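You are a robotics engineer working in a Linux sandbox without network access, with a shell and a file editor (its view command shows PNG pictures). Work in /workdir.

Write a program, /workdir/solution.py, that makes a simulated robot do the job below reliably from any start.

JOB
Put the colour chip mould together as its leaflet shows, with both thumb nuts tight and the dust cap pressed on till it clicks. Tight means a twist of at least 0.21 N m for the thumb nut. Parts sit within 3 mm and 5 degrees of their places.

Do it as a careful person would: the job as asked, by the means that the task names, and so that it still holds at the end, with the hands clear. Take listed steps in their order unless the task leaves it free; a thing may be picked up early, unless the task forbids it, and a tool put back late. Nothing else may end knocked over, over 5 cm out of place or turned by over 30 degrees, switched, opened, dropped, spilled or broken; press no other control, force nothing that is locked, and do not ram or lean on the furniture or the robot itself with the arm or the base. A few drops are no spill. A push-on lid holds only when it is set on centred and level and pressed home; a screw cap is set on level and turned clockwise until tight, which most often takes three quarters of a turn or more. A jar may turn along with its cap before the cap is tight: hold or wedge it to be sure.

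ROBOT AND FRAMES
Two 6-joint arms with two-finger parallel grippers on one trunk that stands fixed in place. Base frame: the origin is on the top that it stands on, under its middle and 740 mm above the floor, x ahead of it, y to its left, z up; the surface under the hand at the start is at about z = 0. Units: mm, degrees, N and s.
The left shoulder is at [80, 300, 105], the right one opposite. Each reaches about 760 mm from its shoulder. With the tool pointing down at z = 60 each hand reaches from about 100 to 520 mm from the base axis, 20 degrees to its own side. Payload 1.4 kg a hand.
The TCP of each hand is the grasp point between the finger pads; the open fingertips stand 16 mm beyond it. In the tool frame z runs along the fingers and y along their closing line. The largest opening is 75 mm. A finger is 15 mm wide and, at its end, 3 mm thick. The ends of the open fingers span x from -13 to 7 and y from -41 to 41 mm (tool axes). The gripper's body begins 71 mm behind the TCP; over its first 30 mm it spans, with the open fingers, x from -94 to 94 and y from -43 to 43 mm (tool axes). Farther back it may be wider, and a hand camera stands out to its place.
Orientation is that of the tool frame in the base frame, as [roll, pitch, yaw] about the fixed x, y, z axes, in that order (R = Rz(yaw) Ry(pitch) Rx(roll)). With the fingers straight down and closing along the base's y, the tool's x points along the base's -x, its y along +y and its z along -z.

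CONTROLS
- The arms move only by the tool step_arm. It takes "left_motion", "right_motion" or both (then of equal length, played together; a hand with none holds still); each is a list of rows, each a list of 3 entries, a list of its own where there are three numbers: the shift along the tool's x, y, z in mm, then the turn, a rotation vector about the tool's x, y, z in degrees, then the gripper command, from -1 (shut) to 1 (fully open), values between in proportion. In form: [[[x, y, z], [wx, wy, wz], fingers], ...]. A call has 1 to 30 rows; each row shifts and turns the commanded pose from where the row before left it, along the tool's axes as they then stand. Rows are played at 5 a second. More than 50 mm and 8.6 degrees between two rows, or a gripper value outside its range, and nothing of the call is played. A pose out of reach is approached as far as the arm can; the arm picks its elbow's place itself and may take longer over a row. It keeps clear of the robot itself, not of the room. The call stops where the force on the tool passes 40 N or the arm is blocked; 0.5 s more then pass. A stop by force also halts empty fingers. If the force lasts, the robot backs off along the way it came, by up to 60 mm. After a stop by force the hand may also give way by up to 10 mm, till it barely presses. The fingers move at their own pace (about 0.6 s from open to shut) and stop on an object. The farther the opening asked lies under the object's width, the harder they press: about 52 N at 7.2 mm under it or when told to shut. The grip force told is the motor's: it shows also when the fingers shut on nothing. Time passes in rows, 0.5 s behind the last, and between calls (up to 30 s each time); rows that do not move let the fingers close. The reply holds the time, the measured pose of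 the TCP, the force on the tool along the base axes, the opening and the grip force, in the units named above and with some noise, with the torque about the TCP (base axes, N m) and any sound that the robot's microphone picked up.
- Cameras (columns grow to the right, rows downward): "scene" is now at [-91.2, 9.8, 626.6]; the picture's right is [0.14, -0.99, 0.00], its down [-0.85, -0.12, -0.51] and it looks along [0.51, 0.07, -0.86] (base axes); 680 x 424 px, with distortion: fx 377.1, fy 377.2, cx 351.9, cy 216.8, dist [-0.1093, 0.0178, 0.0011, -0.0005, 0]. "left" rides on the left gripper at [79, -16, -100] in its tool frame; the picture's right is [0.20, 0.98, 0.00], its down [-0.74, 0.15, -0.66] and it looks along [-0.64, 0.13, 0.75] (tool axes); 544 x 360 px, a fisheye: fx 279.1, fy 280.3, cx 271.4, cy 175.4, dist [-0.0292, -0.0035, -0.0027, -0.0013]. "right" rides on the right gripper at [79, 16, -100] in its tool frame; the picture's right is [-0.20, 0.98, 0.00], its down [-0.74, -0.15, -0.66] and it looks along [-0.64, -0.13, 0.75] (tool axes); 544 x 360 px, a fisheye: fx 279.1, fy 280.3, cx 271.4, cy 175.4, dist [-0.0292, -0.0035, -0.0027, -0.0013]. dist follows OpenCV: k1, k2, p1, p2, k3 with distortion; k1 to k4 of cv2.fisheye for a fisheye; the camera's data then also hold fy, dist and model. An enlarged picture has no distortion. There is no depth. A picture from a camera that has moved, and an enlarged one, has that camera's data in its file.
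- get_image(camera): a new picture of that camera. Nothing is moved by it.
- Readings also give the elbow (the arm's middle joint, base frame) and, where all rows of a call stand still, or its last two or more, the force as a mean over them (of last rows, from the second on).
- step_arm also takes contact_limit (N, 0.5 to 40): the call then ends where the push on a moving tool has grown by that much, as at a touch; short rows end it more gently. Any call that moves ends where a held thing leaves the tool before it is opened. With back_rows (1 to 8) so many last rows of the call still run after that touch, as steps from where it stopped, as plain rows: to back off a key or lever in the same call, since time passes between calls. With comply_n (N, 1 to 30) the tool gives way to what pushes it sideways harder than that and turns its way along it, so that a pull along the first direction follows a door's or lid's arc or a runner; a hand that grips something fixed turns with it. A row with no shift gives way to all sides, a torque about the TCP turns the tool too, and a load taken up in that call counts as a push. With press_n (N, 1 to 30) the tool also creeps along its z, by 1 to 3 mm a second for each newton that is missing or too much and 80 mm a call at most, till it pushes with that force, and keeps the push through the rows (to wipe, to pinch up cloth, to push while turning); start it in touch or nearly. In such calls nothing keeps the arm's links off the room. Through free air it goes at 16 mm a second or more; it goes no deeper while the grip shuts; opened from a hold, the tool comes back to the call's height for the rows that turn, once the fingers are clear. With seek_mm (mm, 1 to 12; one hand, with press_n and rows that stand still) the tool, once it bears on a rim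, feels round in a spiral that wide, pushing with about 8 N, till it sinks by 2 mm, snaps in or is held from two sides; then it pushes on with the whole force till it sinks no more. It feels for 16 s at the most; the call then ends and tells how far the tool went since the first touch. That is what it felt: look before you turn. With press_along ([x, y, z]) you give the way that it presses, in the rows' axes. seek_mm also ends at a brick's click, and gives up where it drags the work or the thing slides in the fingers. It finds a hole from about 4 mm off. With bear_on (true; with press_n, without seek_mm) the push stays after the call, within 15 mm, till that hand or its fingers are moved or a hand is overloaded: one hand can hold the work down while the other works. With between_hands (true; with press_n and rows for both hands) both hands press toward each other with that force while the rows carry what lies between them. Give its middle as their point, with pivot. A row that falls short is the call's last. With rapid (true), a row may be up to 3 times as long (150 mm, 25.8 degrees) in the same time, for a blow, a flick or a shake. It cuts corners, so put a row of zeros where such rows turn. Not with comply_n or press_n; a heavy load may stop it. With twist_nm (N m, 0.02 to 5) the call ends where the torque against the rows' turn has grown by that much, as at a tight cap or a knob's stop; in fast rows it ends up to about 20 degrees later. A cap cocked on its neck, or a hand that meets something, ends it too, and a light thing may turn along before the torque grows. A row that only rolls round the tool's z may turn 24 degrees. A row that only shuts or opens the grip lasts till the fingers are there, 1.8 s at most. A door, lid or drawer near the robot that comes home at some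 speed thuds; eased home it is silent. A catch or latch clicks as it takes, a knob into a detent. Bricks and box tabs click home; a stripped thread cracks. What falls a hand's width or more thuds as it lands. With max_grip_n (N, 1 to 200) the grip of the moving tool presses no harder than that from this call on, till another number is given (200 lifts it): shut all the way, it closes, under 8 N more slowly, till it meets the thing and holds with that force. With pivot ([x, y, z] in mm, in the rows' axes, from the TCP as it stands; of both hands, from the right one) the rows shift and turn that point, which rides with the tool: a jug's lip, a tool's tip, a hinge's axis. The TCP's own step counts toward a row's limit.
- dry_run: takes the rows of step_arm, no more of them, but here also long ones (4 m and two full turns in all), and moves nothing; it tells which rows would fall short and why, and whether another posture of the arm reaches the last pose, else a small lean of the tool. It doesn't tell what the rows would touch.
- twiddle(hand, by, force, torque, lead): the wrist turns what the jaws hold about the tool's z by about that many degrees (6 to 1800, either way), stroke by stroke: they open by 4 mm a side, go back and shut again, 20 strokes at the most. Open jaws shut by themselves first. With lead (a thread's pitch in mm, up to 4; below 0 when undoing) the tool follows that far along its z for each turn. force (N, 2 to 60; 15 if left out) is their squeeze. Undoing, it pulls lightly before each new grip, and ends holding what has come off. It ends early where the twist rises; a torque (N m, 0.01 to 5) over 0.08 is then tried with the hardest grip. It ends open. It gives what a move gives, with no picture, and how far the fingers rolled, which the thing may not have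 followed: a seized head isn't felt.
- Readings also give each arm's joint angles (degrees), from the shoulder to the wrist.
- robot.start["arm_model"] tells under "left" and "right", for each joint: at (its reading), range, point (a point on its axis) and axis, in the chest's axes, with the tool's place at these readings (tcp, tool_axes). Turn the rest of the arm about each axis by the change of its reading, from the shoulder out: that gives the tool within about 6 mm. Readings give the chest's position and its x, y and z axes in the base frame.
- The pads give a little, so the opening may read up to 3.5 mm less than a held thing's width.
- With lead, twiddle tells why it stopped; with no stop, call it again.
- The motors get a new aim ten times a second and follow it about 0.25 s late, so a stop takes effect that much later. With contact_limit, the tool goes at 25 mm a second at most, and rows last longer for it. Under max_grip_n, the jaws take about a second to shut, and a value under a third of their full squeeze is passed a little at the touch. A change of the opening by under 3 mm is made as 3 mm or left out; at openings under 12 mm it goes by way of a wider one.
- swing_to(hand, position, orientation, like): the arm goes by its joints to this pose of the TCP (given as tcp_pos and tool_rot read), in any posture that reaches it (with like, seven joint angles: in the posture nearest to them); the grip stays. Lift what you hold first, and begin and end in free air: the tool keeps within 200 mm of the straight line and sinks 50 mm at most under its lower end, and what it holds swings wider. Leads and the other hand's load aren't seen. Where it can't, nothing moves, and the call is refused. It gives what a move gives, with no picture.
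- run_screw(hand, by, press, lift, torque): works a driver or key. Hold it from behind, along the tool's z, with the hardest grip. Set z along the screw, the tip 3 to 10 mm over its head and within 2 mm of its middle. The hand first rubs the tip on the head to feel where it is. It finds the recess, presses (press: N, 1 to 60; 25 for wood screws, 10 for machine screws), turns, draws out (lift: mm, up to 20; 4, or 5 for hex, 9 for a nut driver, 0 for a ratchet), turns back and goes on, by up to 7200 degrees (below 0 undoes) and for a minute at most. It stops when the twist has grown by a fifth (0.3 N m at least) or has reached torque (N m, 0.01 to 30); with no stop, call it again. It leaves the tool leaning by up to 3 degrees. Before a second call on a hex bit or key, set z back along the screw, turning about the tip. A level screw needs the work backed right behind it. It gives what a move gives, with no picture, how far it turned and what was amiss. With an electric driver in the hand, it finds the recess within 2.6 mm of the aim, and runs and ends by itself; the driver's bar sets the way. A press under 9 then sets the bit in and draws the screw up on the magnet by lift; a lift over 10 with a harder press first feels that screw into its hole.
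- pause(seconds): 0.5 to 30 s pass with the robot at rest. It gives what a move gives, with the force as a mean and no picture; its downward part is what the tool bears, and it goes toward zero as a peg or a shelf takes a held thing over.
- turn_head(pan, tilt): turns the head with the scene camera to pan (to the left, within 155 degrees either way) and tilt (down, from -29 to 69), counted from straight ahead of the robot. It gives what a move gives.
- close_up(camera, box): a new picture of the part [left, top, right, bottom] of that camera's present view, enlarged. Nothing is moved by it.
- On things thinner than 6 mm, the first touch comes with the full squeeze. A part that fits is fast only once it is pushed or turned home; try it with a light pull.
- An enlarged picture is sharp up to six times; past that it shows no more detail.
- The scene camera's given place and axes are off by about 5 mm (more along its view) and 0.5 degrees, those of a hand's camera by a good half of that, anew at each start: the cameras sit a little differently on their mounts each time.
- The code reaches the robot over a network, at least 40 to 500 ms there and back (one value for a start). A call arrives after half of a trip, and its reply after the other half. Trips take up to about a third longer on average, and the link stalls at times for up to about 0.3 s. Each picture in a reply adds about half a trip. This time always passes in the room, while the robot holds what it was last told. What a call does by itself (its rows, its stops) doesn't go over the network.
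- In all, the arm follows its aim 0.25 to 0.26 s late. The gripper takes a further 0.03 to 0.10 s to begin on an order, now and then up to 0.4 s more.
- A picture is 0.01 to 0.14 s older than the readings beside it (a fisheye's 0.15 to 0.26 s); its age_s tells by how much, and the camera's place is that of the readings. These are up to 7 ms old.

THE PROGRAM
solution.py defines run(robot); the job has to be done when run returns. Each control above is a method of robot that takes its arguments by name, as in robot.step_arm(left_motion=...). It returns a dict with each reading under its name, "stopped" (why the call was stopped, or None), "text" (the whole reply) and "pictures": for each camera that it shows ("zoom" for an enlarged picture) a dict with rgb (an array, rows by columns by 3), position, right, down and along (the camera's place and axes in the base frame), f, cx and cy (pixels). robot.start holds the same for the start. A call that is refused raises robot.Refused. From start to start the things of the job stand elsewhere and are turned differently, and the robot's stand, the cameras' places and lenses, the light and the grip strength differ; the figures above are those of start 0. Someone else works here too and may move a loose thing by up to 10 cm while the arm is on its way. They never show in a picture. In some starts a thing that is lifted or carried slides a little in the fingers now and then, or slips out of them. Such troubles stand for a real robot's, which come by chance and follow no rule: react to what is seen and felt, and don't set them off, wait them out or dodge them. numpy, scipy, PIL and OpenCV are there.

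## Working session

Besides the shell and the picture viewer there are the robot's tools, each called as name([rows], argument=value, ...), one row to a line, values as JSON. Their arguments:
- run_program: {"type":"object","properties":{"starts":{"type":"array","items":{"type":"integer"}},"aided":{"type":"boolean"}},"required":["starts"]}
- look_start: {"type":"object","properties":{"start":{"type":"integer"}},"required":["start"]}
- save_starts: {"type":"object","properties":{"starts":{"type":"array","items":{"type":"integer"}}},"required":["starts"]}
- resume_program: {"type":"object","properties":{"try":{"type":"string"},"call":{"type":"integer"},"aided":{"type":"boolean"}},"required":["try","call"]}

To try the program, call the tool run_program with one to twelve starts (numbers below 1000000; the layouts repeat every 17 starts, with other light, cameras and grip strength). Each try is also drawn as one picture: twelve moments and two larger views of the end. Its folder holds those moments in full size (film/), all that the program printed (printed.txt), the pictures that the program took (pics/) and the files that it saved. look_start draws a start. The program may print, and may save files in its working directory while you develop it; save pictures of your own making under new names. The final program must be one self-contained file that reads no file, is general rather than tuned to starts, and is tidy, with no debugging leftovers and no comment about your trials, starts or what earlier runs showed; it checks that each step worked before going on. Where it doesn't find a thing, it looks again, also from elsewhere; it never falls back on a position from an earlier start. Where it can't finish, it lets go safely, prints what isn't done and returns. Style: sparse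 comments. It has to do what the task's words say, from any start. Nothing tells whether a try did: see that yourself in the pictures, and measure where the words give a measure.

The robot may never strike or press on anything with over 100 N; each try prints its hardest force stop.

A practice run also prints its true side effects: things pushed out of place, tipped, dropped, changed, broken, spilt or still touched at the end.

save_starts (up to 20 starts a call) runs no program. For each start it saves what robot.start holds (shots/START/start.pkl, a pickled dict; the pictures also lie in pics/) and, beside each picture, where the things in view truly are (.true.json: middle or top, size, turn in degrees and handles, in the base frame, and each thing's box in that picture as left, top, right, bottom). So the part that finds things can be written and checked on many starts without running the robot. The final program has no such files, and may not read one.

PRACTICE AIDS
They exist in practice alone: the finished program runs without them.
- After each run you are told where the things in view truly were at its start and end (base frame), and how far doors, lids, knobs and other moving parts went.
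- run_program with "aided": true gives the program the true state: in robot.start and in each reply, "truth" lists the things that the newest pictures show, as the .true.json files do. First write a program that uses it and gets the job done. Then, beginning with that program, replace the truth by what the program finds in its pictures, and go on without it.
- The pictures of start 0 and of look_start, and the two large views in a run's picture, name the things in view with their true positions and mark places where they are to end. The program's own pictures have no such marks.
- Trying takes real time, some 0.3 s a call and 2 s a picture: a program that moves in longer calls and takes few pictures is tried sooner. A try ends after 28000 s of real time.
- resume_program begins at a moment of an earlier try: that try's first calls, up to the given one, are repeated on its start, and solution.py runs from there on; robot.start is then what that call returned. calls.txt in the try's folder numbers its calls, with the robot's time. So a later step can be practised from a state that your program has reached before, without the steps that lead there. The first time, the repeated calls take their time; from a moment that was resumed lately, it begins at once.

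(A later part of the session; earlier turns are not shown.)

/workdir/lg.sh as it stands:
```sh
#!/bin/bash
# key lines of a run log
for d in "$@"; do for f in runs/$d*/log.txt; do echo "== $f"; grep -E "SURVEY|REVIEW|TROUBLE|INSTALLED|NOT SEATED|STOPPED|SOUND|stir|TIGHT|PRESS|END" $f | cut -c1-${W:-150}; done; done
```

run_program(starts=[221,222,223,225,227,230,235,241], aided=true)

```text
start 221: the program ran to its end; ended at 1655 s after 887 calls; force stops 0; side effects: none; picture: runs/044_start221/film.png
truly, at the start (base frame, mm): mould bolster middle [245.0, -35.0, 42.0], turned -90.0 degrees; cavity insert middle [107.0, 60.0, 13.0], turned 86.0 degrees; guide pin middle [427.0, 242.0, 29.0], turned -52.0 degrees; core pin middle [426.0, 187.0, 23.0], turned 95.0 degrees; cavity insert middle [265.0, 238.0, 21.0], turned 6.0 degrees; guide pin middle [461.0, -15.0, 29.0], turned -37.0 degrees; core pin middle [480.0, 49.0, 9.0], turned 95.0 degrees; runner block middle [115.0, -38.0, 13.0], turned -75.0 degrees; top plate middle [390.0, -55.0, 23.0], turned -90.0 degrees; sprue bush middle [453.0, -351.0, 25.0], turned -113.0 degrees; locating ring middle [363.0, -252.0, 14.0], turned 6.0 degrees; dust cap middle [452.0, -127.0, 16.0], turned -146.0 degrees; thumb nut middle [157.0, -121.0, 13.0], turned 79.0 degrees; thumb nut middle [177.0, -187.0, 17.0], turned 115.0 degrees; orange t-shirt middle [353.0, 414.0, 32.0], its own corners (two of the hem, then the upper outer ends) [[393.0, 367.0, 2.0], [353.0, 431.0, 1.0], [372.0, 525.0, 7.0], [422.0, 445.0, 13.0]], the middle of its top edge [374.0, 534.0, 4.0], 19% lying open; folded orange t-shirt middle [281.0, -478.0, 31.0], turned -89.0 degrees
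truly, at the end (base frame, mm): mould bolster middle [245.0, -34.0, 42.0], turned -90.0 degrees; cavity insert middle [245.0, -6.0, 31.0], turned 90.0 degrees; guide pin middle [261.0, 23.0, 39.0], turned -131.0 degrees; core pin middle [235.0, 3.0, 43.0], turned 106.0 degrees; cavity insert middle [245.0, -62.0, 31.0], turned -90.0 degrees; guide pin middle [229.0, -92.0, 39.0], turned 162.0 degrees; core pin middle [255.0, -71.0, 42.0], turned 170.0 degrees; top plate middle [245.0, -35.0, 51.0], turned -90.0 degrees; locating ring middle [245.0, -35.0, 63.0], turned 53.0 degrees; dust cap middle [245.0, -35.0, 78.0], turned -114.0 degrees; thumb nut middle [246.0, 46.0, 67.0], turned -78.0 degrees; thumb nut middle [245.0, -114.0, 67.0], turned -35.0 degrees; orange t-shirt middle [353.0, 414.0, 32.0], its own corners (two of the hem, then the upper outer ends) [[393.0, 367.0, 2.0], [353.0, 431.0, 1.0], [372.0, 525.0, 7.0], [422.0, 445.0, 13.0]], the middle of its top edge [374.0, 534.0, 4.0], 19% lying open; folded orange t-shirt middle [281.0, -478.0, 31.0], turned -89.0 degrees; folded orange t-shirt middle [279.0, -486.0, 10.0], turned -91.0 degrees; air compressor power switch middle [615.0, 616.0, 43.0], turned to -0.0 degrees (shut 0.0, open 50.0)
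truly, parts that move: air compressor power switch turns from 0 (shut) to 50 (open) degrees: -0 at the start, -0 to -0 on the way, -0 at the end
The mould is together, its nuts are tight and the cap has clicked.

start 222: the program ran to its end; ended at 1885 s after 1231 calls; force stops 0; side effects: none; picture: runs/044_start222/film.png
truly, at the start (base frame, mm): mould bolster middle [245.0, -35.0, 42.0], turned -90.0 degrees; cavity insert middle [107.0, 52.0, 13.0], turned 94.0 degrees; guide pin middle [413.0, 312.0, 7.0], turned 1.0 degrees; core pin middle [446.0, 185.0, 23.0], turned 66.0 degrees; cavity insert middle [322.0, 119.0, 21.0], turned 153.0 degrees; guide pin middle [456.0, 151.0, 29.0], turned 101.0 degrees; core pin middle [483.0, 234.0, 5.0], turned 90.0 degrees; runner block middle [189.0, 270.0, 21.0], turned -165.0 degrees; top plate middle [390.0, -55.0, 23.0], turned -90.0 degrees; sprue bush middle [444.0, 112.0, 25.0], turned -137.0 degrees; locating ring middle [171.0, -207.0, 14.0], turned 16.0 degrees; dust cap middle [166.0, -146.0, 16.0], turned 124.0 degrees; thumb nut middle [247.0, -267.0, 17.0], turned 45.0 degrees; thumb nut middle [338.0, -249.0, 17.0], turned -87.0 degrees; orange t-shirt middle [353.0, 414.0, 32.0], its own corners (two of the hem, then the upper outer ends) [[393.0, 367.0, 2.0], [353.0, 431.0, 1.0], [372.0, 525.0, 7.0], [422.0, 445.0, 13.0]], the middle of its top edge [374.0, 534.0, 4.0], 18% lying open; folded orange t-shirt middle [281.0, -478.0, 31.0], turned -89.0 degrees
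truly, at the end (base frame, mm): mould bolster middle [245.0, -35.0, 42.0], turned -90.0 degrees; cavity insert middle [245.0, -6.0, 31.0], turned 90.0 degrees; guide pin middle [229.0, -93.0, 39.0], turned -65.0 degrees; core pin middle [234.0, 2.0, 42.0], turned 68.0 degrees; cavity insert middle [245.0, -63.0, 31.0], turned -91.0 degrees; guide pin middle [262.0, 23.0, 39.0], turned 43.0 degrees; core pin middle [256.0, -72.0, 42.0], turned -167.0 degrees; top plate middle [245.0, -36.0, 51.0], turned -90.0 degrees; sprue bush middle [246.0, -36.0, 61.0], turned 155.0 degrees; locating ring middle [245.0, -36.0, 63.0], turned -170.0 degrees; dust cap middle [246.0, -36.0, 78.0], turned 59.0 degrees; thumb nut middle [246.0, 45.0, 67.0], turned 130.0 degrees; thumb nut middle [245.0, -115.0, 67.0], turned -90.0 degrees; folded orange t-shirt middle [281.0, -478.0, 31.0], turned -89.0 degrees; orange t-shirt middle [353.0, 414.0, 32.0], its own corners (two of the hem, then the upper outer ends) [[393.0, 367.0, 2.0], [353.0, 431.0, 1.0], [372.0, 525.0, 7.0], [422.0, 445.0, 13.0]], the middle of its top edge [374.0, 534.0, 4.0], 18% lying open; folded orange t-shirt middle [279.0, -486.0, 10.0], turned -91.0 degrees
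The mould is together, its nuts are tight and the cap has clicked.

start 223: the program ran to its end; ended at 1513 s after 938 calls; force stops 0; side effects: none; picture: runs/044_start223/film.png
truly, at the start (base frame, mm): mould bolster middle [245.0, 115.0, 42.0], turned -90.0 degrees; cavity insert middle [87.0, 110.0, 13.0], turned 114.0 degrees; guide pin middle [452.0, 297.0, 29.0], turned -168.0 degrees; core pin middle [472.0, 335.0, 15.0], turned -9.0 degrees; guide pin middle [431.0, 390.0, 29.0], turned -164.0 degrees; core pin middle [444.0, 161.0, 23.0], turned 126.0 degrees; runner block middle [273.0, 337.0, 21.0], turned -54.0 degrees; top plate middle [390.0, 95.0, 23.0], turned -90.0 degrees; sprue bush middle [175.0, -83.0, 25.0], turned 0.0 degrees; locating ring middle [330.0, -89.0, 14.0], turned -10.0 degrees; dust cap middle [301.0, -162.0, 16.0], turned 113.0 degrees; thumb nut middle [156.0, 27.0, 10.0], turned 110.0 degrees; thumb nut middle [474.0, -150.0, 12.0], turned -78.0 degrees; folded orange t-shirt middle [281.0, -328.0, 31.0], turned -89.0 degrees; folded orange t-shirt middle [279.0, -336.0, 10.0], turned -91.0 degrees; blue kit board middle [315.0, 115.0, 12.0], turned -90.0 degrees
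truly, at the end (base frame, mm): mould bolster middle [245.0, 115.0, 42.0], turned -90.0 degrees; guide pin middle [261.0, 173.0, 39.0], turned 102.0 degrees; core pin middle [234.0, 152.0, 43.0], turned -54.0 degrees; guide pin middle [229.0, 57.0, 39.0], turned 132.0 degrees; core pin middle [256.0, 77.0, 42.0], turned 123.0 degrees; runner block middle [245.0, 115.0, 31.0], turned -90.0 degrees; top plate middle [245.0, 115.0, 51.0], turned -90.0 degrees; locating ring middle [245.0, 114.0, 63.0], turned -6.0 degrees; dust cap middle [245.0, 114.0, 79.0], turned 144.0 degrees; thumb nut middle [246.0, 195.0, 67.0], turned -142.0 degrees; thumb nut middle [245.0, 35.0, 67.0], turned -102.0 degrees; folded orange t-shirt middle [281.0, -328.0, 31.0], turned -89.0 degrees; folded orange t-shirt middle [279.0, -336.0, 10.0], turned -91.0 degrees; orange t-shirt middle [353.0, 564.0, 32.0], its own corners (two of the hem, then the upper outer ends) [[393.0, 517.0, 2.0], [353.0, 581.0, 1.0], [372.0, 675.0, 7.0], [422.0, 595.0, 13.0]], the middle of its top edge [374.0, 684.0, 4.0], 19% lying open
The mould is together, its nuts are tight and the cap has clicked.

start 225: the program ran to its end; ended at 1490 s after 975 calls; force stops 0; side effects: none; picture: runs/044_start225/film.png
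truly, at the start (base frame, mm): mould bolster middle [245.0, 15.0, 42.0], turned -90.0 degrees; cavity insert middle [265.0, 240.0, 21.0], turned 43.0 degrees; guide pin middle [446.0, 298.0, 29.0], turned -15.0 degrees; core pin middle [452.0, 54.0, 23.0], turned -49.0 degrees; cavity insert middle [168.0, 241.0, 21.0], turned -110.0 degrees; guide pin middle [444.0, 177.0, 29.0], turned 179.0 degrees; core pin middle [473.0, 306.0, 15.0], turned 165.0 degrees; runner block middle [167.0, 116.0, 21.0], turned 76.0 degrees; top plate middle [390.0, -5.0, 23.0], turned -90.0 degrees; sprue bush middle [311.0, -270.0, 25.0], turned 28.0 degrees; locating ring middle [398.0, -187.0, 14.0], turned -170.0 degrees; dust cap middle [458.0, 12.0, 16.0], turned 130.0 degrees; thumb nut middle [149.0, -42.0, 12.0], turned 124.0 degrees; thumb nut middle [169.0, -166.0, 17.0], turned -84.0 degrees; orange t-shirt middle [353.0, 464.0, 32.0], its own corners (two of the hem, then the upper outer ends) [[393.0, 417.0, 2.0], [353.0, 481.0, 1.0], [372.0, 575.0, 7.0], [422.0, 495.0, 13.0]], the middle of its top edge [374.0, 584.0, 4.0], 19% lying open; folded orange t-shirt middle [281.0, -428.0, 31.0], turned -89.0 degrees
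truly, at the end (base frame, mm): mould bolster middle [245.0, 15.0, 42.0], turned -90.0 degrees; cavity insert middle [245.0, -12.0, 31.0], turned -90.0 degrees; guide pin middle [229.0, -42.0, 39.0], turned -85.0 degrees; core pin middle [256.0, -22.0, 42.0], turned -59.0 degrees; guide pin middle [262.0, 74.0, 39.0], turned 103.0 degrees; core pin middle [234.0, 53.0, 43.0], turned 144.0 degrees; top plate middle [246.0, 16.0, 51.0], turned -90.0 degrees; locating ring middle [246.0, 16.0, 63.0], turned -180.0 degrees; dust cap middle [246.0, 16.0, 79.0], turned 108.0 degrees; thumb nut middle [245.0, -65.0, 67.0], turned -32.0 degrees; thumb nut middle [246.0, 95.0, 67.0], turned -34.0 degrees; orange t-shirt middle [353.0, 464.0, 32.0], its own corners (two of the hem, then the upper outer ends) [[393.0, 417.0, 2.0], [353.0, 481.0, 1.0], [372.0, 575.0, 7.0], [422.0, 495.0, 13.0]], the middle of its top edge [374.0, 584.0, 4.0], 19% lying open; folded orange t-shirt middle [281.0, -428.0, 31.0], turned -89.0 degrees; folded orange t-shirt middle [279.0, -436.0, 10.0], turned -91.0 degrees; air compressor power switch middle [615.0, 666.0, 43.0], turned to -0.0 degrees (shut 0.0, open 50.0)
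truly, parts that move: air compressor power switch turns from 0 (shut) to 50 (open) degrees: -0 at the start, -0 to -0 on the way, -0 at the end
The mould is together, its nuts are tight and the cap has clicked.

start 227: the program ran to its end; ended at 1418 s after 862 calls; force stops 0; side effects: none; picture: runs/044_start227/film.png
truly, at the start (base frame, mm): mould bolster middle [245.0, -185.0, 42.0], turned -90.0 degrees; cavity insert middle [323.0, 9.0, 21.0], turned -9.0 degrees; guide pin middle [428.0, 121.0, 29.0], turned 162.0 degrees; core pin middle [473.0, 46.0, 15.0], turned -2.0 degrees; cavity insert middle [353.0, 81.0, 21.0], turned -127.0 degrees; guide pin middle [444.0, -248.0, 29.0], turned -80.0 degrees; core pin middle [437.0, -78.0, 23.0], turned -14.0 degrees; runner block middle [104.0, 14.0, 13.0], turned 148.0 degrees; top plate middle [390.0, -205.0, 23.0], turned -90.0 degrees; sprue bush middle [270.0, -446.0, 25.0], turned 142.0 degrees; locating ring middle [402.0, -409.0, 14.0], turned 85.0 degrees; dust cap middle [337.0, -468.0, 16.0], turned 25.0 degrees; thumb nut middle [179.0, -409.0, 17.0], turned 160.0 degrees; thumb nut middle [166.0, -358.0, 17.0], turned 135.0 degrees; orange t-shirt middle [353.0, 264.0, 32.0], its own corners (two of the hem, then the upper outer ends) [[393.0, 217.0, 2.0], [353.0, 281.0, 1.0], [372.0, 375.0, 7.0], [422.0, 295.0, 13.0]], the middle of its top edge [374.0, 384.0, 4.0], 19% lying open; folded orange t-shirt middle [281.0, -628.0, 31.0], turned -89.0 degrees
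truly, at the end (base frame, mm): mould bolster middle [245.0, -185.0, 42.0], turned -90.0 degrees; guide pin middle [261.0, -127.0, 39.0], turned 106.0 degrees; core pin middle [234.0, -148.0, 43.0], turned -26.0 degrees; cavity insert middle [245.0, -214.0, 31.0], turned -90.0 degrees; guide pin middle [229.0, -243.0, 39.0], turned 1.0 degrees; core pin middle [257.0, -223.0, 42.0], turned -57.0 degrees; top plate middle [245.0, -186.0, 51.0], turned -90.0 degrees; locating ring middle [246.0, -185.0, 63.0], turned 114.0 degrees; dust cap middle [245.0, -186.0, 78.0], turned 82.0 degrees; thumb nut middle [245.0, -105.0, 67.0], turned -42.0 degrees; thumb nut middle [245.0, -265.0, 67.0], turned 28.0 degrees; orange t-shirt middle [353.0, 264.0, 32.0], its own corners (two of the hem, then the upper outer ends) [[393.0, 217.0, 2.0], [353.0, 281.0, 1.0], [372.0, 375.0, 7.0], [422.0, 295.0, 13.0]], the middle of its top edge [374.0, 384.0, 4.0], 19% lying open; folded orange t-shirt middle [281.0, -628.0, 31.0], turned -89.0 degrees; folded orange t-shirt middle [279.0, -636.0, 10.0], turned -91.0 degrees
truly, parts that move: air compressor power switch turns from 0 (shut) to 50 (open) degrees: -0 at the start, -0 to -0 on the way, -0 at the end
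The mould is together, its nuts are tight and the cap has clicked.

start 230: the program ran to its end; ended at 1819 s after 1131 calls; force stops 0; side effects: none; picture: runs/044_start230/film.png
truly, at the start (base frame, mm): mould bolster middle [245.0, -85.0, 42.0], turned -90.0 degrees; cavity insert middle [185.0, 115.0, 21.0], turned 137.0 degrees; guide pin middle [451.0, 115.0, 29.0], turned 145.0 degrees; core pin middle [445.0, 0.0, 23.0], turned 109.0 degrees; cavity insert middle [150.0, -26.0, 18.0], turned 108.0 degrees; guide pin middle [458.0, 73.0, 29.0], turned 30.0 degrees; core pin middle [423.0, 185.0, 23.0], turned 126.0 degrees; runner block middle [199.0, 261.0, 10.0], turned -35.0 degrees; top plate middle [390.0, -105.0, 23.0], turned -90.0 degrees; locating ring middle [158.0, -165.0, 12.0], turned -88.0 degrees; dust cap middle [382.0, -380.0, 16.0], turned -8.0 degrees; thumb nut middle [179.0, -224.0, 17.0], turned 79.0 degrees; thumb nut middle [156.0, -316.0, 10.0], turned -63.0 degrees; orange t-shirt middle [353.0, 364.0, 32.0], its own corners (two of the hem, then the upper outer ends) [[393.0, 317.0, 2.0], [353.0, 381.0, 1.0], [372.0, 475.0, 7.0], [422.0, 395.0, 13.0]], the middle of its top edge [374.0, 484.0, 4.0], 19% lying open; blue kit board middle [315.0, -85.0, 12.0], turned -90.0 degrees; mould leaflet middle [582.0, -92.0, 133.0], turned -91.0 degrees
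truly, at the end (base frame, mm): mould bolster middle [244.0, -84.0, 42.0], turned -90.0 degrees; guide pin middle [260.0, -26.0, 39.0], turned 93.0 degrees; core pin middle [255.0, -120.0, 42.0], turned 146.0 degrees; guide pin middle [228.0, -141.0, 39.0], turned -5.0 degrees; core pin middle [233.0, -46.0, 43.0], turned 129.0 degrees; top plate middle [245.0, -83.0, 51.0], turned -90.0 degrees; locating ring middle [246.0, -83.0, 63.0], turned -133.0 degrees; dust cap middle [245.0, -83.0, 78.0], turned 89.0 degrees; thumb nut middle [244.0, -164.0, 67.0], turned 145.0 degrees; thumb nut middle [245.0, -4.0, 67.0], turned -179.0 degrees; orange t-shirt middle [353.0, 364.0, 32.0], its own corners (two of the hem, then the upper outer ends) [[393.0, 317.0, 2.0], [353.0, 381.0, 1.0], [372.0, 475.0, 7.0], [422.0, 394.0, 13.0]], the middle of its top edge [374.0, 483.0, 3.0], 19% lying open; folded orange t-shirt middle [281.0, -528.0, 31.0], turned -89.0 degrees; folded orange t-shirt middle [279.0, -536.0, 10.0], turned -91.0 degrees; air compressor power switch middle [615.0, 566.0, 43.0], turned to -0.0 degrees (shut 0.0, open 50.0)
truly, parts that move: air compressor power switch turns from 0 (shut) to 50 (open) degrees: -0 at the start, -0 to -0 on the way, -0 at the end
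The mould is together, its nuts are tight and the cap has clicked.

start 235: the program ran to its end; ended at 1885 s after 1233 calls; force stops 0; side effects: none; picture: runs/044_start235/film.png
truly, at the start (base frame, mm): mould bolster middle [245.0, 15.0, 42.0], turned -90.0 degrees; cavity insert middle [327.0, 312.0, 21.0], turned -179.0 degrees; guide pin middle [426.0, 128.0, 29.0], turned 27.0 degrees; core pin middle [461.0, 320.0, 23.0], turned 162.0 degrees; cavity insert middle [189.0, 328.0, 21.0], turned -129.0 degrees; guide pin middle [440.0, 287.0, 29.0], turned -55.0 degrees; core pin middle [479.0, 118.0, 5.0], turned -123.0 degrees; runner block middle [152.0, 107.0, 18.0], turned -120.0 degrees; top plate middle [390.0, -5.0, 23.0], turned -90.0 degrees; sprue bush middle [459.0, -267.0, 25.0], turned 70.0 degrees; locating ring middle [450.0, -198.0, 14.0], turned 14.0 degrees; dust cap middle [338.0, -249.0, 16.0], turned -114.0 degrees; thumb nut middle [168.0, -243.0, 17.0], turned -60.0 degrees; thumb nut middle [257.0, -176.0, 17.0], turned -173.0 degrees; orange t-shirt middle [353.0, 464.0, 32.0], its own corners (two of the hem, then the upper outer ends) [[393.0, 417.0, 2.0], [353.0, 481.0, 1.0], [372.0, 575.0, 7.0], [422.0, 495.0, 13.0]], the middle of its top edge [374.0, 584.0, 4.0], 19% lying open; folded orange t-shirt middle [281.0, -428.0, 31.0], turned -89.0 degrees
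truly, at the end (base frame, mm): mould bolster middle [244.0, 15.0, 42.0], turned -90.0 degrees; cavity insert middle [244.0, 44.0, 31.0], turned 89.0 degrees; guide pin middle [228.0, -43.0, 39.0], turned 4.0 degrees; core pin middle [234.0, 53.0, 43.0], turned 137.0 degrees; cavity insert middle [244.0, -12.0, 31.0], turned -91.0 degrees; guide pin middle [260.0, 73.0, 39.0], turned -152.0 degrees; core pin middle [255.0, -22.0, 42.0], turned 148.0 degrees; top plate middle [243.0, 15.0, 51.0], turned -90.0 degrees; locating ring middle [243.0, 16.0, 63.0], turned 54.0 degrees; dust cap middle [243.0, 15.0, 78.0], turned -77.0 degrees; thumb nut middle [245.0, 95.0, 67.0], turned 155.0 degrees; thumb nut middle [244.0, -65.0, 67.0], turned -178.0 degrees; orange t-shirt middle [353.0, 464.0, 32.0], its own corners (two of the hem, then the upper outer ends) [[393.0, 417.0, 2.0], [353.0, 481.0, 1.0], [372.0, 575.0, 7.0], [422.0, 495.0, 13.0]], the middle of its top edge [374.0, 584.0, 4.0], 19% lying open; folded orange t-shirt middle [281.0, -428.0, 31.0], turned -89.0 degrees; folded orange t-shirt middle [279.0, -436.0, 10.0], turned -91.0 degrees; air compressor power switch middle [615.0, 666.0, 43.0], turned to -0.0 degrees (shut 0.0, open 50.0)
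truly, parts that move: air compressor power switch turns from 0 (shut) to 50 (open) degrees: -0 at the start, -0 to -0 on the way, -0 at the end
The mould is together, its nuts are tight and the cap has clicked.

start 241: the program ran to its end; ended at 2341 s after 1529 calls; force stops 0; side effects: none; picture: runs/044_start241/film.png
truly, at the start (base frame, mm): mould bolster middle [146.0, 131.0, 40.0], turned -87.0 degrees; cavity insert middle [256.0, 157.0, 21.0], turned 105.0 degrees; guide pin middle [447.0, 168.0, 29.0], turned 105.0 degrees; core pin middle [448.0, 246.0, 23.0], turned -121.0 degrees; cavity insert middle [154.0, 288.0, 19.0], turned -31.0 degrees; guide pin middle [451.0, 139.0, 29.0], turned -62.0 degrees; core pin middle [486.0, -138.0, 12.0], turned -46.0 degrees; runner block middle [335.0, 312.0, 21.0], turned -177.0 degrees; top plate middle [390.0, -5.0, 23.0], turned -90.0 degrees; sprue bush middle [384.0, -264.0, 25.0], turned -136.0 degrees; locating ring middle [321.0, -260.0, 14.0], turned -174.0 degrees; dust cap middle [157.0, -280.0, 13.0], turned 10.0 degrees; thumb nut middle [461.0, -230.0, 17.0], turned 57.0 degrees; thumb nut middle [231.0, -268.0, 17.0], turned -32.0 degrees; orange t-shirt middle [353.0, 464.0, 32.0], its own corners (two of the hem, then the upper outer ends) [[393.0, 417.0, 2.0], [353.0, 481.0, 1.0], [372.0, 575.0, 7.0], [422.0, 495.0, 13.0]], the middle of its top edge [374.0, 584.0, 4.0], 19% lying open; folded orange t-shirt middle [281.0, -428.0, 31.0], turned -89.0 degrees
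truly, at the end (base frame, mm): mould bolster middle [140.0, 130.0, 39.0], turned -90.0 degrees; cavity insert middle [142.0, 102.0, 28.0], turned -90.0 degrees; guide pin middle [124.0, 73.0, 34.0], turned 38.0 degrees; core pin middle [151.0, 94.0, 41.0], turned -123.0 degrees; guide pin middle [156.0, 188.0, 38.0], turned -160.0 degrees; core pin middle [128.0, 168.0, 38.0], turned 44.0 degrees; runner block middle [141.0, 131.0, 28.0], turned -90.0 degrees; top plate middle [138.0, 131.0, 48.0], turned -90.0 degrees; locating ring middle [136.0, 130.0, 60.0], turned -66.0 degrees; dust cap middle [134.0, 130.0, 75.0], turned -24.0 degrees; thumb nut middle [137.0, 50.0, 63.0], turned 79.0 degrees; thumb nut middle [137.0, 210.0, 64.0], turned -101.0 degrees; folded orange t-shirt middle [281.0, -429.0, 31.0], turned -89.0 degrees; orange t-shirt middle [353.0, 464.0, 32.0], its own corners (two of the hem, then the upper outer ends) [[393.0, 417.0, 2.0], [353.0, 481.0, 1.0], [372.0, 575.0, 7.0], [422.0, 495.0, 13.0]], the middle of its top edge [374.0, 584.0, 4.0], 19% lying open; folded orange t-shirt middle [279.0, -437.0, 10.0], turned -91.0 degrees; air compressor power switch middle [615.0, 666.0, 43.0], turned to -0.0 degrees (shut 0.0, open 50.0)
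truly, parts that move: air compressor power switch turns from 0 (shut) to 50 (open) degrees: -0 at the start, -0 to -0 on the way, -0 at the end
The mould is together, its nuts are tight and the cap has clicked.
```

```bash
cd /workdir && ls && cat build.sh && W=175 ./lg.sh 044 | grep -v "INSTALLED\|stir\|snap" | head -150
```

```text
__pycache__
an4.py
build.sh
bushlog.py
cal.pkl
cal.py
dev.py
dims.py
e1.py
e2.py
e3.py
e4.py
e5.py
e6.py
e7.py
ed.py
errfit.py
exp1.py
exp2.py
exp3.py
exp4.py
fing.py
fits.pkl
kin.py
lg.sh
mkstate.py
mont.py
mounts.pkl
pics
rect.py
runs
shots
show.py
solution.py
src
src_030
src_035
src_036
src_037
src_041
src_043
src_044
start0
t.py
t1.py
t10.py
t11.py
t12.py
t13.py
t14.py
t15.py
t16.py
t17.py
t18.py
t19.py
t2.py
t20.py
t21.py
t22.py
t23.py
t24.py
t25.py
t26.py
t27.py
t28.py
t29.py
t3.py
t30.py
t31.py
t4.py
t5.py
t6.py
t7.py
t8.py
t9.py
tscan.py
tsurvey.py
v
z_debug.py
z_exp.py
z_state.py
z_truth.py
#!/bin/bash
# usage: build.sh [extra dev files]
cd /workdir; cat src/*.py "$@" > solution.py; python3 -m py_compile solution.py
== runs/044_start221/log.txt
  468 SURVEY missing [] off [8.1 3.6 0. ] FALSE core pin [505.4  70.7   4.9]
 1121 REVIEW [True, True, True, True, True, True, True]
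 2101 TIGHT right 100 turned 2262 [0.09, 0.0, 0.07, 0.06, 0.11, 0.16, 0.2, 0.24, 0.19, 0.11, 0.33, 0.36, 0.4, 0.43]
 2150 TIGHT left 100 turned 2146 [0.03, -0.02, -0.01, -0.05, -0.01, -0.03, -0.01, -0.05, 0.28, 0.28, 0.29, 0.4, 0.34, 0.43]
 2191 TIGHT right 100 turned 2285 [0.0, -0.01, 0.02, 0.0, -0.03, -0.02, 0.02, 0.0, 0.04, -0.03, 0.05, 0.12, 0.27, 0.57]
 2470 PRESS dust cap True [-0.9 -0.5 -0.6] tilt 0.4
 2470 END None cpu 210 clock 1401.0 calls 880
== runs/044_start222/log.txt
  372 SURVEY missing [] off [10.1 -7.4  0. ]
 1432 REVIEW [True, True, True, True, True, True, True]
 2284 TIGHT right 100 turned 2218 [-0.02, -0.03, -0.02, 0.01, 0.01, 0.01, 0.0, 0.02, 0.07, 0.19, 0.24, 0.3, 0.38, 0.43]
 2347 TIGHT left 100 turned 2203 [0.0, 0.07, 0.09, 0.29, 0.19, 0.19, 0.09, 0.25, 0.28, 0.24, 0.32, 0.36, 0.39, 0.45]
 2377 TIGHT right 100 turned 2226 [0.01, 0.03, -0.01, -0.01, 0.02, 0.02, -0.05, -0.01, -0.04, 0.01, 0.0, 0.0, -0.05, 0.44]
 2600 TROUBLE the sprue bush does not go in call 1035 in ['install', 'insert']
 2644 TROUBLE the sprue bush has slid too far in the fingers call 1073 in ['install', 'insert']
 2907 PRESS dust cap True [ 0.9  0.5 -0.4] tilt 0.5
 2907 END None cpu 199 clock 1749.7 calls 1224
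== runs/044_start223/log.txt
  432 SURVEY missing ['cavity insert'] off [ 5.5 -0.4 -0. ]
 1068 REVIEW [True, True, True, True, True, True, True]
 2053 TIGHT left 100 turned 2259 [0.08, 0.03, 0.07, 0.07, 0.11, 0.18, 0.2, 0.24, 0.09, 0.23, 0.33, 0.36, 0.37, 0.49]
 2094 TIGHT left 100 turned 2141 [-0.02, 0.01, -0.01, -0.05, -0.03, -0.02, 0.01, 0.03, 0.02, 0.27, 0.34, 0.35, 0.37, 0.42]
 2121 TIGHT left 100 turned 2280 [0.42, 0.05, -0.02, 0.0, 0.0, -0.03, -0.02, -0.01, 0.04, 0.0, 0.07, 0.11, 0.34, 0.45]
 2366 PRESS dust cap True [-0.4  0.5 -0.4] tilt 1.2
 2366 END None cpu 196 clock 1498.0 calls 931
== runs/044_start225/log.txt
  472 SURVEY missing [] off [ 6.1 -3.  -0. ]
 1059 REVIEW [True, True, True, True, True, True, True]
 1226   STOPPED stopped in row 5 (left hand): the held thing left the tool; the commanded pose is now the measured one
 1226 TROUBLE the left arm was stopped: stopped in row 5 (left hand): the held thing left the tool; the commanded pose is now the measured one call 501 in ['install', 'take', 
 2086 TIGHT right 100 turned 2294 [0.03, 0.05, 0.01, 0.1, 0.07, 0.07, 0.12, 0.13, 0.13, 0.11, 0.23, 0.22, 0.28, 0.49]
 2155 TIGHT left 100 turned 2204 [0.08, 0.18, 0.27, 0.32, 0.38, 0.37, 0.3, 0.31, 0.28, 0.17, 0.09, 0.41, 0.41, 0.28]
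 2188 TIGHT right 100 turned 2320 [0.0, -0.01, -0.01, -0.01, -0.02, -0.01, 0.0, 0.02, -0.03, 0.01, 0.01, 0.17, 0.07, 0.47]
 2440 PRESS dust cap True [ 0.9 -0.9 -0.4] tilt 1.1
 2440 END None cpu 234 clock 1473.8 calls 968
== runs/044_start227/log.txt
  443 SURVEY missing ['thumb nut'] off [4.9 3.3 0. ]
  694 NOT SEATED cavity insert [ 0.1 -0.3  0.5 -2.8 -2.4 -0.9] clock 287.8 call 191
  966 REVIEW [True, True, True, True, True, True, True]
 1989 TIGHT right 100 turned 2255 [0.02, 0.05, -0.01, 0.07, 0.13, 0.11, 0.11, 0.22, 0.19, 0.26, 0.27, 0.35, 0.35, 0.42]
 2033 TIGHT right 100 turned 2151 [-0.05, -0.03, 0.01, -0.01, -0.01, 0.03, -0.02, -0.02, 0.2, 0.26, 0.28, 0.39, 0.39, 0.5]
 2061 TIGHT right 100 turned 2271 [0.39, 0.5, 0.0, 0.0, 0.01, -0.02, -0.01, 0.01, -0.01, -0.02, -0.03, 0.28, 0.34, 0.42]
 2293 PRESS dust cap True [ 0.6 -0.1 -0.4] tilt 0.9
 2293 END None cpu 211 clock 520.0 calls 856
== runs/044_start230/log.txt
  364 SURVEY missing [] off [8.4 2.3 0. ]
  446 TROUBLE the runner block is not where it was call 89 in ['install', 'approach', 'inspect']
 1318 NOT SEATED core pin [  -0.8    0.1   -2.4    0.5   -1.7 -105. ] clock 687.9 call 458
 1340 TROUBLE the guide pin is not where it was call 469 in ['install', 'approach', 'inspect']
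 1453 REVIEW [True, True, True, True, True, True, True]
 2561 TIGHT right 100 turned 2282 [0.08, 0.12, 0.19, 0.19, 0.25, 0.29, 0.31, 0.32, 0.24, 0.08, 0.3, 0.3, 0.39, 0.49]
 2601 TIGHT right 100 turned 2147 [-0.01, 0.0, 0.02, -0.02, 0.0, 0.04, 0.01, 0.01, 0.03, 0.19, 0.21, 0.38, 0.38, 0.42]
 2627 TIGHT right 100 turned 2295 [0.38, 0.42, 0.01, 0.0, -0.03, 0.01, -0.01, -0.02, -0.04, 0.02, -0.01, 0.36, 0.39, 0.5]
 2727 TROUBLE the locating ring is not where it was call 1036 in ['install', 'take']
 2876 PRESS dust cap True [ 0.  -0.8 -0.5] tilt 1.2
 2876 END None cpu 238 clock 818.5 calls 1124
== runs/044_start235/log.txt
  388 SURVEY missing [] off [ 8.9 -2.4 -0. ] FALSE core pin [ 164.8 -287.2   13.5]
  812 TROUBLE the core pin is not where it was call 381 in ['install', 'approach', 'inspect']
  921 TROUBLE the core pin is not where it was call 435 in ['install', 'approach', 'inspect']
  991 TROUBLE the core pin is not where it was call 477 in ['install', 'approach', 'inspect']
 1057 TROUBLE the core pin is not where it was call 516 in ['install', 'approach', 'inspect']
 1457 REVIEW [True, True, True, True, True, True, True]
 2383 TIGHT right 100 turned 2233 [0.01, 0.02, 0.04, 0.04, 0.03, 0.09, 0.06, 0.17, 0.22, 0.34, 0.34, 0.34, 0.38, 0.43]
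 2433 TIGHT left 100 turned 2157 [0.05, 0.0, 0.01, 0.02, -0.02, -0.02, 0.03, 0.13, 0.19, 0.33, 0.31, 0.36, 0.38, 0.43]
 2472   STOPPED stopped in row 2 (right hand): the held thing left the tool; the commanded pose is now the measured one
 2507 TIGHT right 100 turned 2285 [0.05, -0.03, -0.02, 0.0, 0.03, 0.04, 0.37, 0.35, 0.34, 0.27, 0.22, 0.16, 0.28, 0.44]
 2725 PRESS dust cap True [-0.6 -0.6 -0.6] tilt 0.7
 2725 END None cpu 288 clock 1658.2 calls 1226
== runs/044_start241/log.txt
  455 SURVEY missing [] off [ 8.6 -1.9 -0.4]
 1406 REVIEW [True, True, True, True, True, True, True]
 2946 TIGHT left 100 turned 2263 [-0.01, -0.02, 0.14, 0.12, 0.14, 0.13, 0.21, 0.22, 0.3, 0.31, 0.33, 0.38, 0.34, 0.42]
 2983 TIGHT left 30 turned 2150 [0.0, 0.01, 0.0, -0.04, 0.01, 0.01, 0.0, 0.02, 0.1, 0.27, 0.36, 0.41, 0.38, 0.49]
 3003 TIGHT left 30 turned 2269 [0.41, 0.38, 0.49, 0.03, -0.02, -0.03, -0.02, 0.01, 0.01, 0.01, -0.01, 0.02, -0.05, 0.55]
 3022 TROUBLE the sprue bush is not where it was call 1198 in ['install', 'approach', 'inspect']
 3541 PRESS dust cap True [ 0.7 -0.1 -1.4] tilt 1.2
 3541 END None cpu 356 clock 2328.2 calls 1523
```

```bash
cd /workdir && diff -r src src_044 && echo same && ./build.sh && wc solution.py && grep -n "truth\|open(\|pickle\|imwrite\|_MAXT\|np.load\|np.save" solution.py | head -20; ls runs | tail -12
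```

```text
same
  2211  13106 106347 solution.py
043_start211
043_start214
043_start216
043_start220
044_start221
044_start222
044_start223
044_start225
044_start227
044_start230
044_start235
044_start241
```

```bash
cd /workdir && cat src/i_job.py
```

```text
# ---------------------------------------------------------------- the job

class Job(Hands):
    def __init__(self, robot):
        super().__init__(robot)
        ends = np.eye(4), spin(z=180)
        self.base = base = Seat(BOLSTER, None, np.eye(4), 0)
        inserts = [Seat(INSERT, base, end @ shift(28.5, 0, 1), 12, aside=6.5, play=1.5) for end in ends]
        plate = Seat(PLATE, base, shift(z=21), 32.3)
        bush = Seat(BUSH, plate, shift(z=10.2), 13.8)
        self.inner = [Seat(RUNNER, base, shift(z=1), 12, play=3), *inserts,
                      *(Seat(CORE_PIN, insert, shift(9.3, 11, 12), 14) for insert in inserts),
                      *(Seat(GUIDE_PIN, base, end @ shift(58, -16, 9), 12) for end in ends)]
        self.seats = [*self.inner, plate,
                      *(Seat(NUT, base, end @ shift(80, 0, 44.4), 10.9, travel=7.5) for end in ends), bush,
                      Seat(RING, bush, shift(z=2.3), 20.2), Seat(CAP, bush, shift(z=18.8), 6.2, travel=1.8)]
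        self.reviewed = self.clicked = False
        self.nuts, self.turns, self.unseen = {}, 0, {}

    def overview(self):
        """Parks the arms and turns the head to the board."""
        self.use(None)
        return self.head.face(self.board.T[:3, 3])

    def survey(self):
        del self.things[1:]
        self.board = self.bolster = None
        view = View(self.head.lens, self.head)
        for y in (0, 400, -400, None):
            if self.locate_board(view):
                break
            if y is None:
                raise Failed('the kit board is not in sight')
            view = self.head.face((300, y))
        view = self.overview()
        self.locate_board(view)
        self.observe(self.board, view, 0.45)
        self.observe(self.add(LEAFLET, self.board.T @ shift(LEAFLET_FOOT, 0, 2), (8, 25, 0), (0, 0, 3)), view, 0.45)
        self.locate_cloths(view)
        tiles = self.find_bolster()
        self.scan(PLATE, tiles)
        self.scan_closely(PARTS[1:], tiles)
        self.base.part = self.bolster

    def find_bolster(self):
        for pan in (0, 120, -120):
            self.overview()
            self.head.face(self.board.T[:3, 3] + (0, pan, 0))
            tiles = self.tiles()
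            if self.locate_bolster(tiles):
                return tiles
        raise Failed('the bolster is not in sight')

    def find_in(self, seat):
        """Looks whether a missing part has fallen into this seat."""
        part = self.add(seat.kind, seat.T @ shift(z=seat.depth / 5), 0, 0)
        part.put(part.T, spread(part.T, (1.5, 1.5, seat.depth / 3), 3), seat.host)
        try:
            for view in self.views_of(part):
                self.screen(view, part)
                fit = self.belief.match(part, view)
                if fit.score > 0.7 and self.plausible(seat.kind, fit, view, []):
                    return self.add(seat.kind, fit.T, 3, 5)
        finally:
            self.things.remove(part)

    def find(self, kind, seats):
        """Looks for a missing part with the head, then with the hands, first where no camera has seen the table."""
        view, missing = self.overview(), self.missing(kind)
        self.scan_closely([kind], self.tiles())
        for seat in seats:
            if self.missing(kind) == missing and any(norm(seat.T[:3, 3] - spot) < 100 for spot, _ in self.misled[kind]):
                self.find_in(seat)
        points, odds = self.hideouts(kind)
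        odds[self.shown(view, points, 12)] *= 0.15
        unseen = self.unseen[kind] = self.unseen.get(kind, np.ones(len(points))) ** 0.8
        near = np.exp(-(norm(points[:, None] - points, axis=2) / 70) ** 2)
        for yaw in (0, 50, -50) * 8:
            if self.missing(kind) < missing:
                return
            best = (near @ (odds * unseen)).argmax()
            unseen *= 1 - 0.6 * near[best]
            if arm := self.peer_any(points[best], yaw):
                view = arm.look(points[best] + corners([-120, -120, 0], [120, 120, 30]))
                for strict in (True, False):
                    self.scan(kind, [view], strict, 0.6 if strict else 0.68)
                unseen[self.shown(view, points, 40)] *= 0.1
        if self.missing(kind) == missing:
            self.misled[kind].clear()
            del self.unseen[kind]
            raise Failed(f'a {kind.name} is not in sight')

    def unseat(self, part):
        """Takes a part to be loose again, wherever it now seems to be."""
        part.put(part.T, spread(part.T, 3, 5))
        for seat in self.seats:
            if seat.part is part:
                seat.part = None
                self.turns = 0 if seat.kind is NUT else self.turns

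    def forget(self, thing):
        super().forget(thing)
        self.unseat(thing)

    def free_hands(self):
        for arm in self.arms:
            if arm.load:
                self.put_back(arm)
            elif arm not in self.parked:
                arm.grip(min(75, arm.opening + 10))
                arm.trace([drawn_back(arm.T, np.clip(130 - arm.T[2, 3], 0, 50))], 10)

    def recover(self, trouble):
        """Frees the hands after a mishap and finds what has gone astray."""
        if self.attempt:
            self.planner.spurned.append(self.attempt)
            self.attempt = None
        laden = any(arm.load for arm in self.arms)
        self.free_hands()
        if isinstance(trouble, Lost) and trouble.part is self.bolster:
            self.find_bolster()
        elif isinstance(trouble, Lost) and trouble.part in self.mould():
            self.unseat(trouble.part)
        elif isinstance(trouble, Lost) and trouble.part in self.things:
            trouble.part.misses += isinstance(trouble, Missed)
            if not isinstance(trouble, Missed) or trouble.part.misses > 2:
                self.forget(trouble.part)
        if laden and not self.reviewed:
            self.review()

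    def install(self, kind, seats):
        """Brings a part of this kind one move nearer to one of the seats."""
        dropped = self.missing(kind) and any(doubt < 1 for _, doubt in self.misled[kind])
        if dropped or not self.loose(kind):
            self.find(kind, seats)
        for part, seat in product(self.loose(kind), seats):
            if seat.has(part, 9, 15):
                if kind is BUSH or self.clicked:
                    self.press(part, seat)
                if any(self.confirm(view, part, seat) for view in self.views_of(part)):
                    return
        astray = [part for part in self.loose(kind)
                  if (np.abs(apply(inv(self.bolster.T), part.T[:3, 3])) < BOLSTER.half)[:2].all()]
        moves = {part: self.plan(part, seats) for part in astray or self.loose(kind)}
        part = min(moves, key=lambda part: getattr(moves[part], 'cost', np.inf))
        move = self.approach(part, seats, moves[part])
        self.take(part, move)
        self.unseen.pop(kind, None)
        if move.seat is None:
            return self.put_down(move)
        arm, seat = move.arm, seats[move.seat]
        arm.snapped = False
        self.insert(move, seat)
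        self.release(arm, move.opening[1], seat.T[:3, 2])
        self.clicked = kind is CAP and arm.snapped
        self.confirm(arm.look(self.outline(part, 30)), part, seat, 2, 3)

    def review(self):
        """Checks that all parts set so far are still in their seats."""
        doubtful = [seat for seat in self.inner if seat.part]
        complete = doubtful == self.inner
        for view in self.views_of(self.bolster):
            self.sight_mould(view)
            for seat in doubtful:
                seat.part.loosen(0.3, 0.3)
            doubtful = [seat for seat in doubtful if not (self.observe(seat.part, view, 0.5) and seat.has(seat.part, 3, 5))]
            if not doubtful:
                break
        for seat in doubtful:
            self.unseat(seat.part)
        self.reviewed = complete

    def screw_down(self, seats):
        """Winds both nuts nearly home before either is tightened, so that the plate stays level."""
        seat = seats[self.turns % 2]
        if seat.part not in self.nuts:
            self.nuts[seat.part] = Nut(self, seat)
        self.nuts[seat.part].work(tight=self.turns > 0)
        self.turns += 1

    def press(self, part, seat):
        """Presses the bush or the cap home with the shut fingers, and on its high side while it leans."""
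        top = part.kind.half[2]
        arm, facing, _ = self.face_axis(seat.T @ shift(z=top + 16), 0)

        def at(height):
            return pose(apply(part.T, (0, 0, top + height)) - 6 * lean, facing[:3, :3]) @ pose(-PAD)

        def look():
            """The way that the part leans, if it does; a cap that is still loose is pressed in the middle."""
            view = arm.look(self.outline(part, 45))
            self.sight_mould(view)
            part.loosen((0.7, 0.7, 1), 2.5)
            if not self.observe(part, view):
                raise Lost(part)
            tilt = part.T[:3, 2] - seat.T[:3, 2]
            return unit(tilt) * (norm(tilt) > np.radians(3) and (part.kind is BUSH or self.clicked))

        lean = np.zeros(3)
        arm.grip(0, 200)
        self.travel(arm, at(30))
        lean = look()
        for _ in range(3):
            arm.go(at(10), 1.5)
            arm.go(at(2), 0.7)
            self.bear_down(arm, at, 20 if self.clicked else 31, arm.force)
            self.clicked |= arm.snapped and part.kind is CAP
            arm.trace([at(30)], 8)
            lean = look()
            if not lean.any():
                return

    def next_step(self):
        """What is to be done next, in the leaflet's order, and the way to do it."""
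        nuts = [seat for seat in self.seats if seat.kind is NUT]
        if not self.base.part:
            return 'finding the kit', self.survey
        for arm in self.arms:
            if arm not in self.calibrated:
                return f'learning the errors of the {arm.name} arm', lambda: self.calibrate(arm)
        for seat in self.seats:
            if seat.kind is BUSH and self.turns < 4:
                return f'turning the thumb nuts, round {self.turns + 1}', lambda: self.screw_down(nuts)
            if seat.kind is PLATE and not self.reviewed:
                return 'checking the parts under the top plate', self.review
            if not seat.part:
                seats = [other for other in self.seats if other.kind is seat.kind and not other.part]
                return f'setting in the {seat.kind.name}', lambda: self.install(seat.kind, seats)
        if not self.clicked:
            return 'pressing the dust cap on', lambda: self.press(seat.part, seat)

    def build(self):
        tries, trouble = Counter(), None
        while step := self.next_step():
            name, action = step
            tries[name] += 1
            if tries[name] > 40:
                raise Failed(f'{name} and all after it ({trouble})')
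            try:
                if trouble:
                    trouble = self.recover(trouble)
                else:
                    action()
                    self.attempt = None
            except Exception as failure:
                trouble = failure

    def withdraw(self):
        self.free_hands()
        self.use(None)


def run(robot):
    job = Job(robot)
    try:
        job.build()
        print('The mould is together, its nuts are tight and the cap has clicked.')
    except Failed as trouble:
        print('Not done:', trouble)
    for _ in range(3):
        try:
            return job.withdraw()
        except Exception as trouble:
            print('The hands are not parked:', trouble)
```

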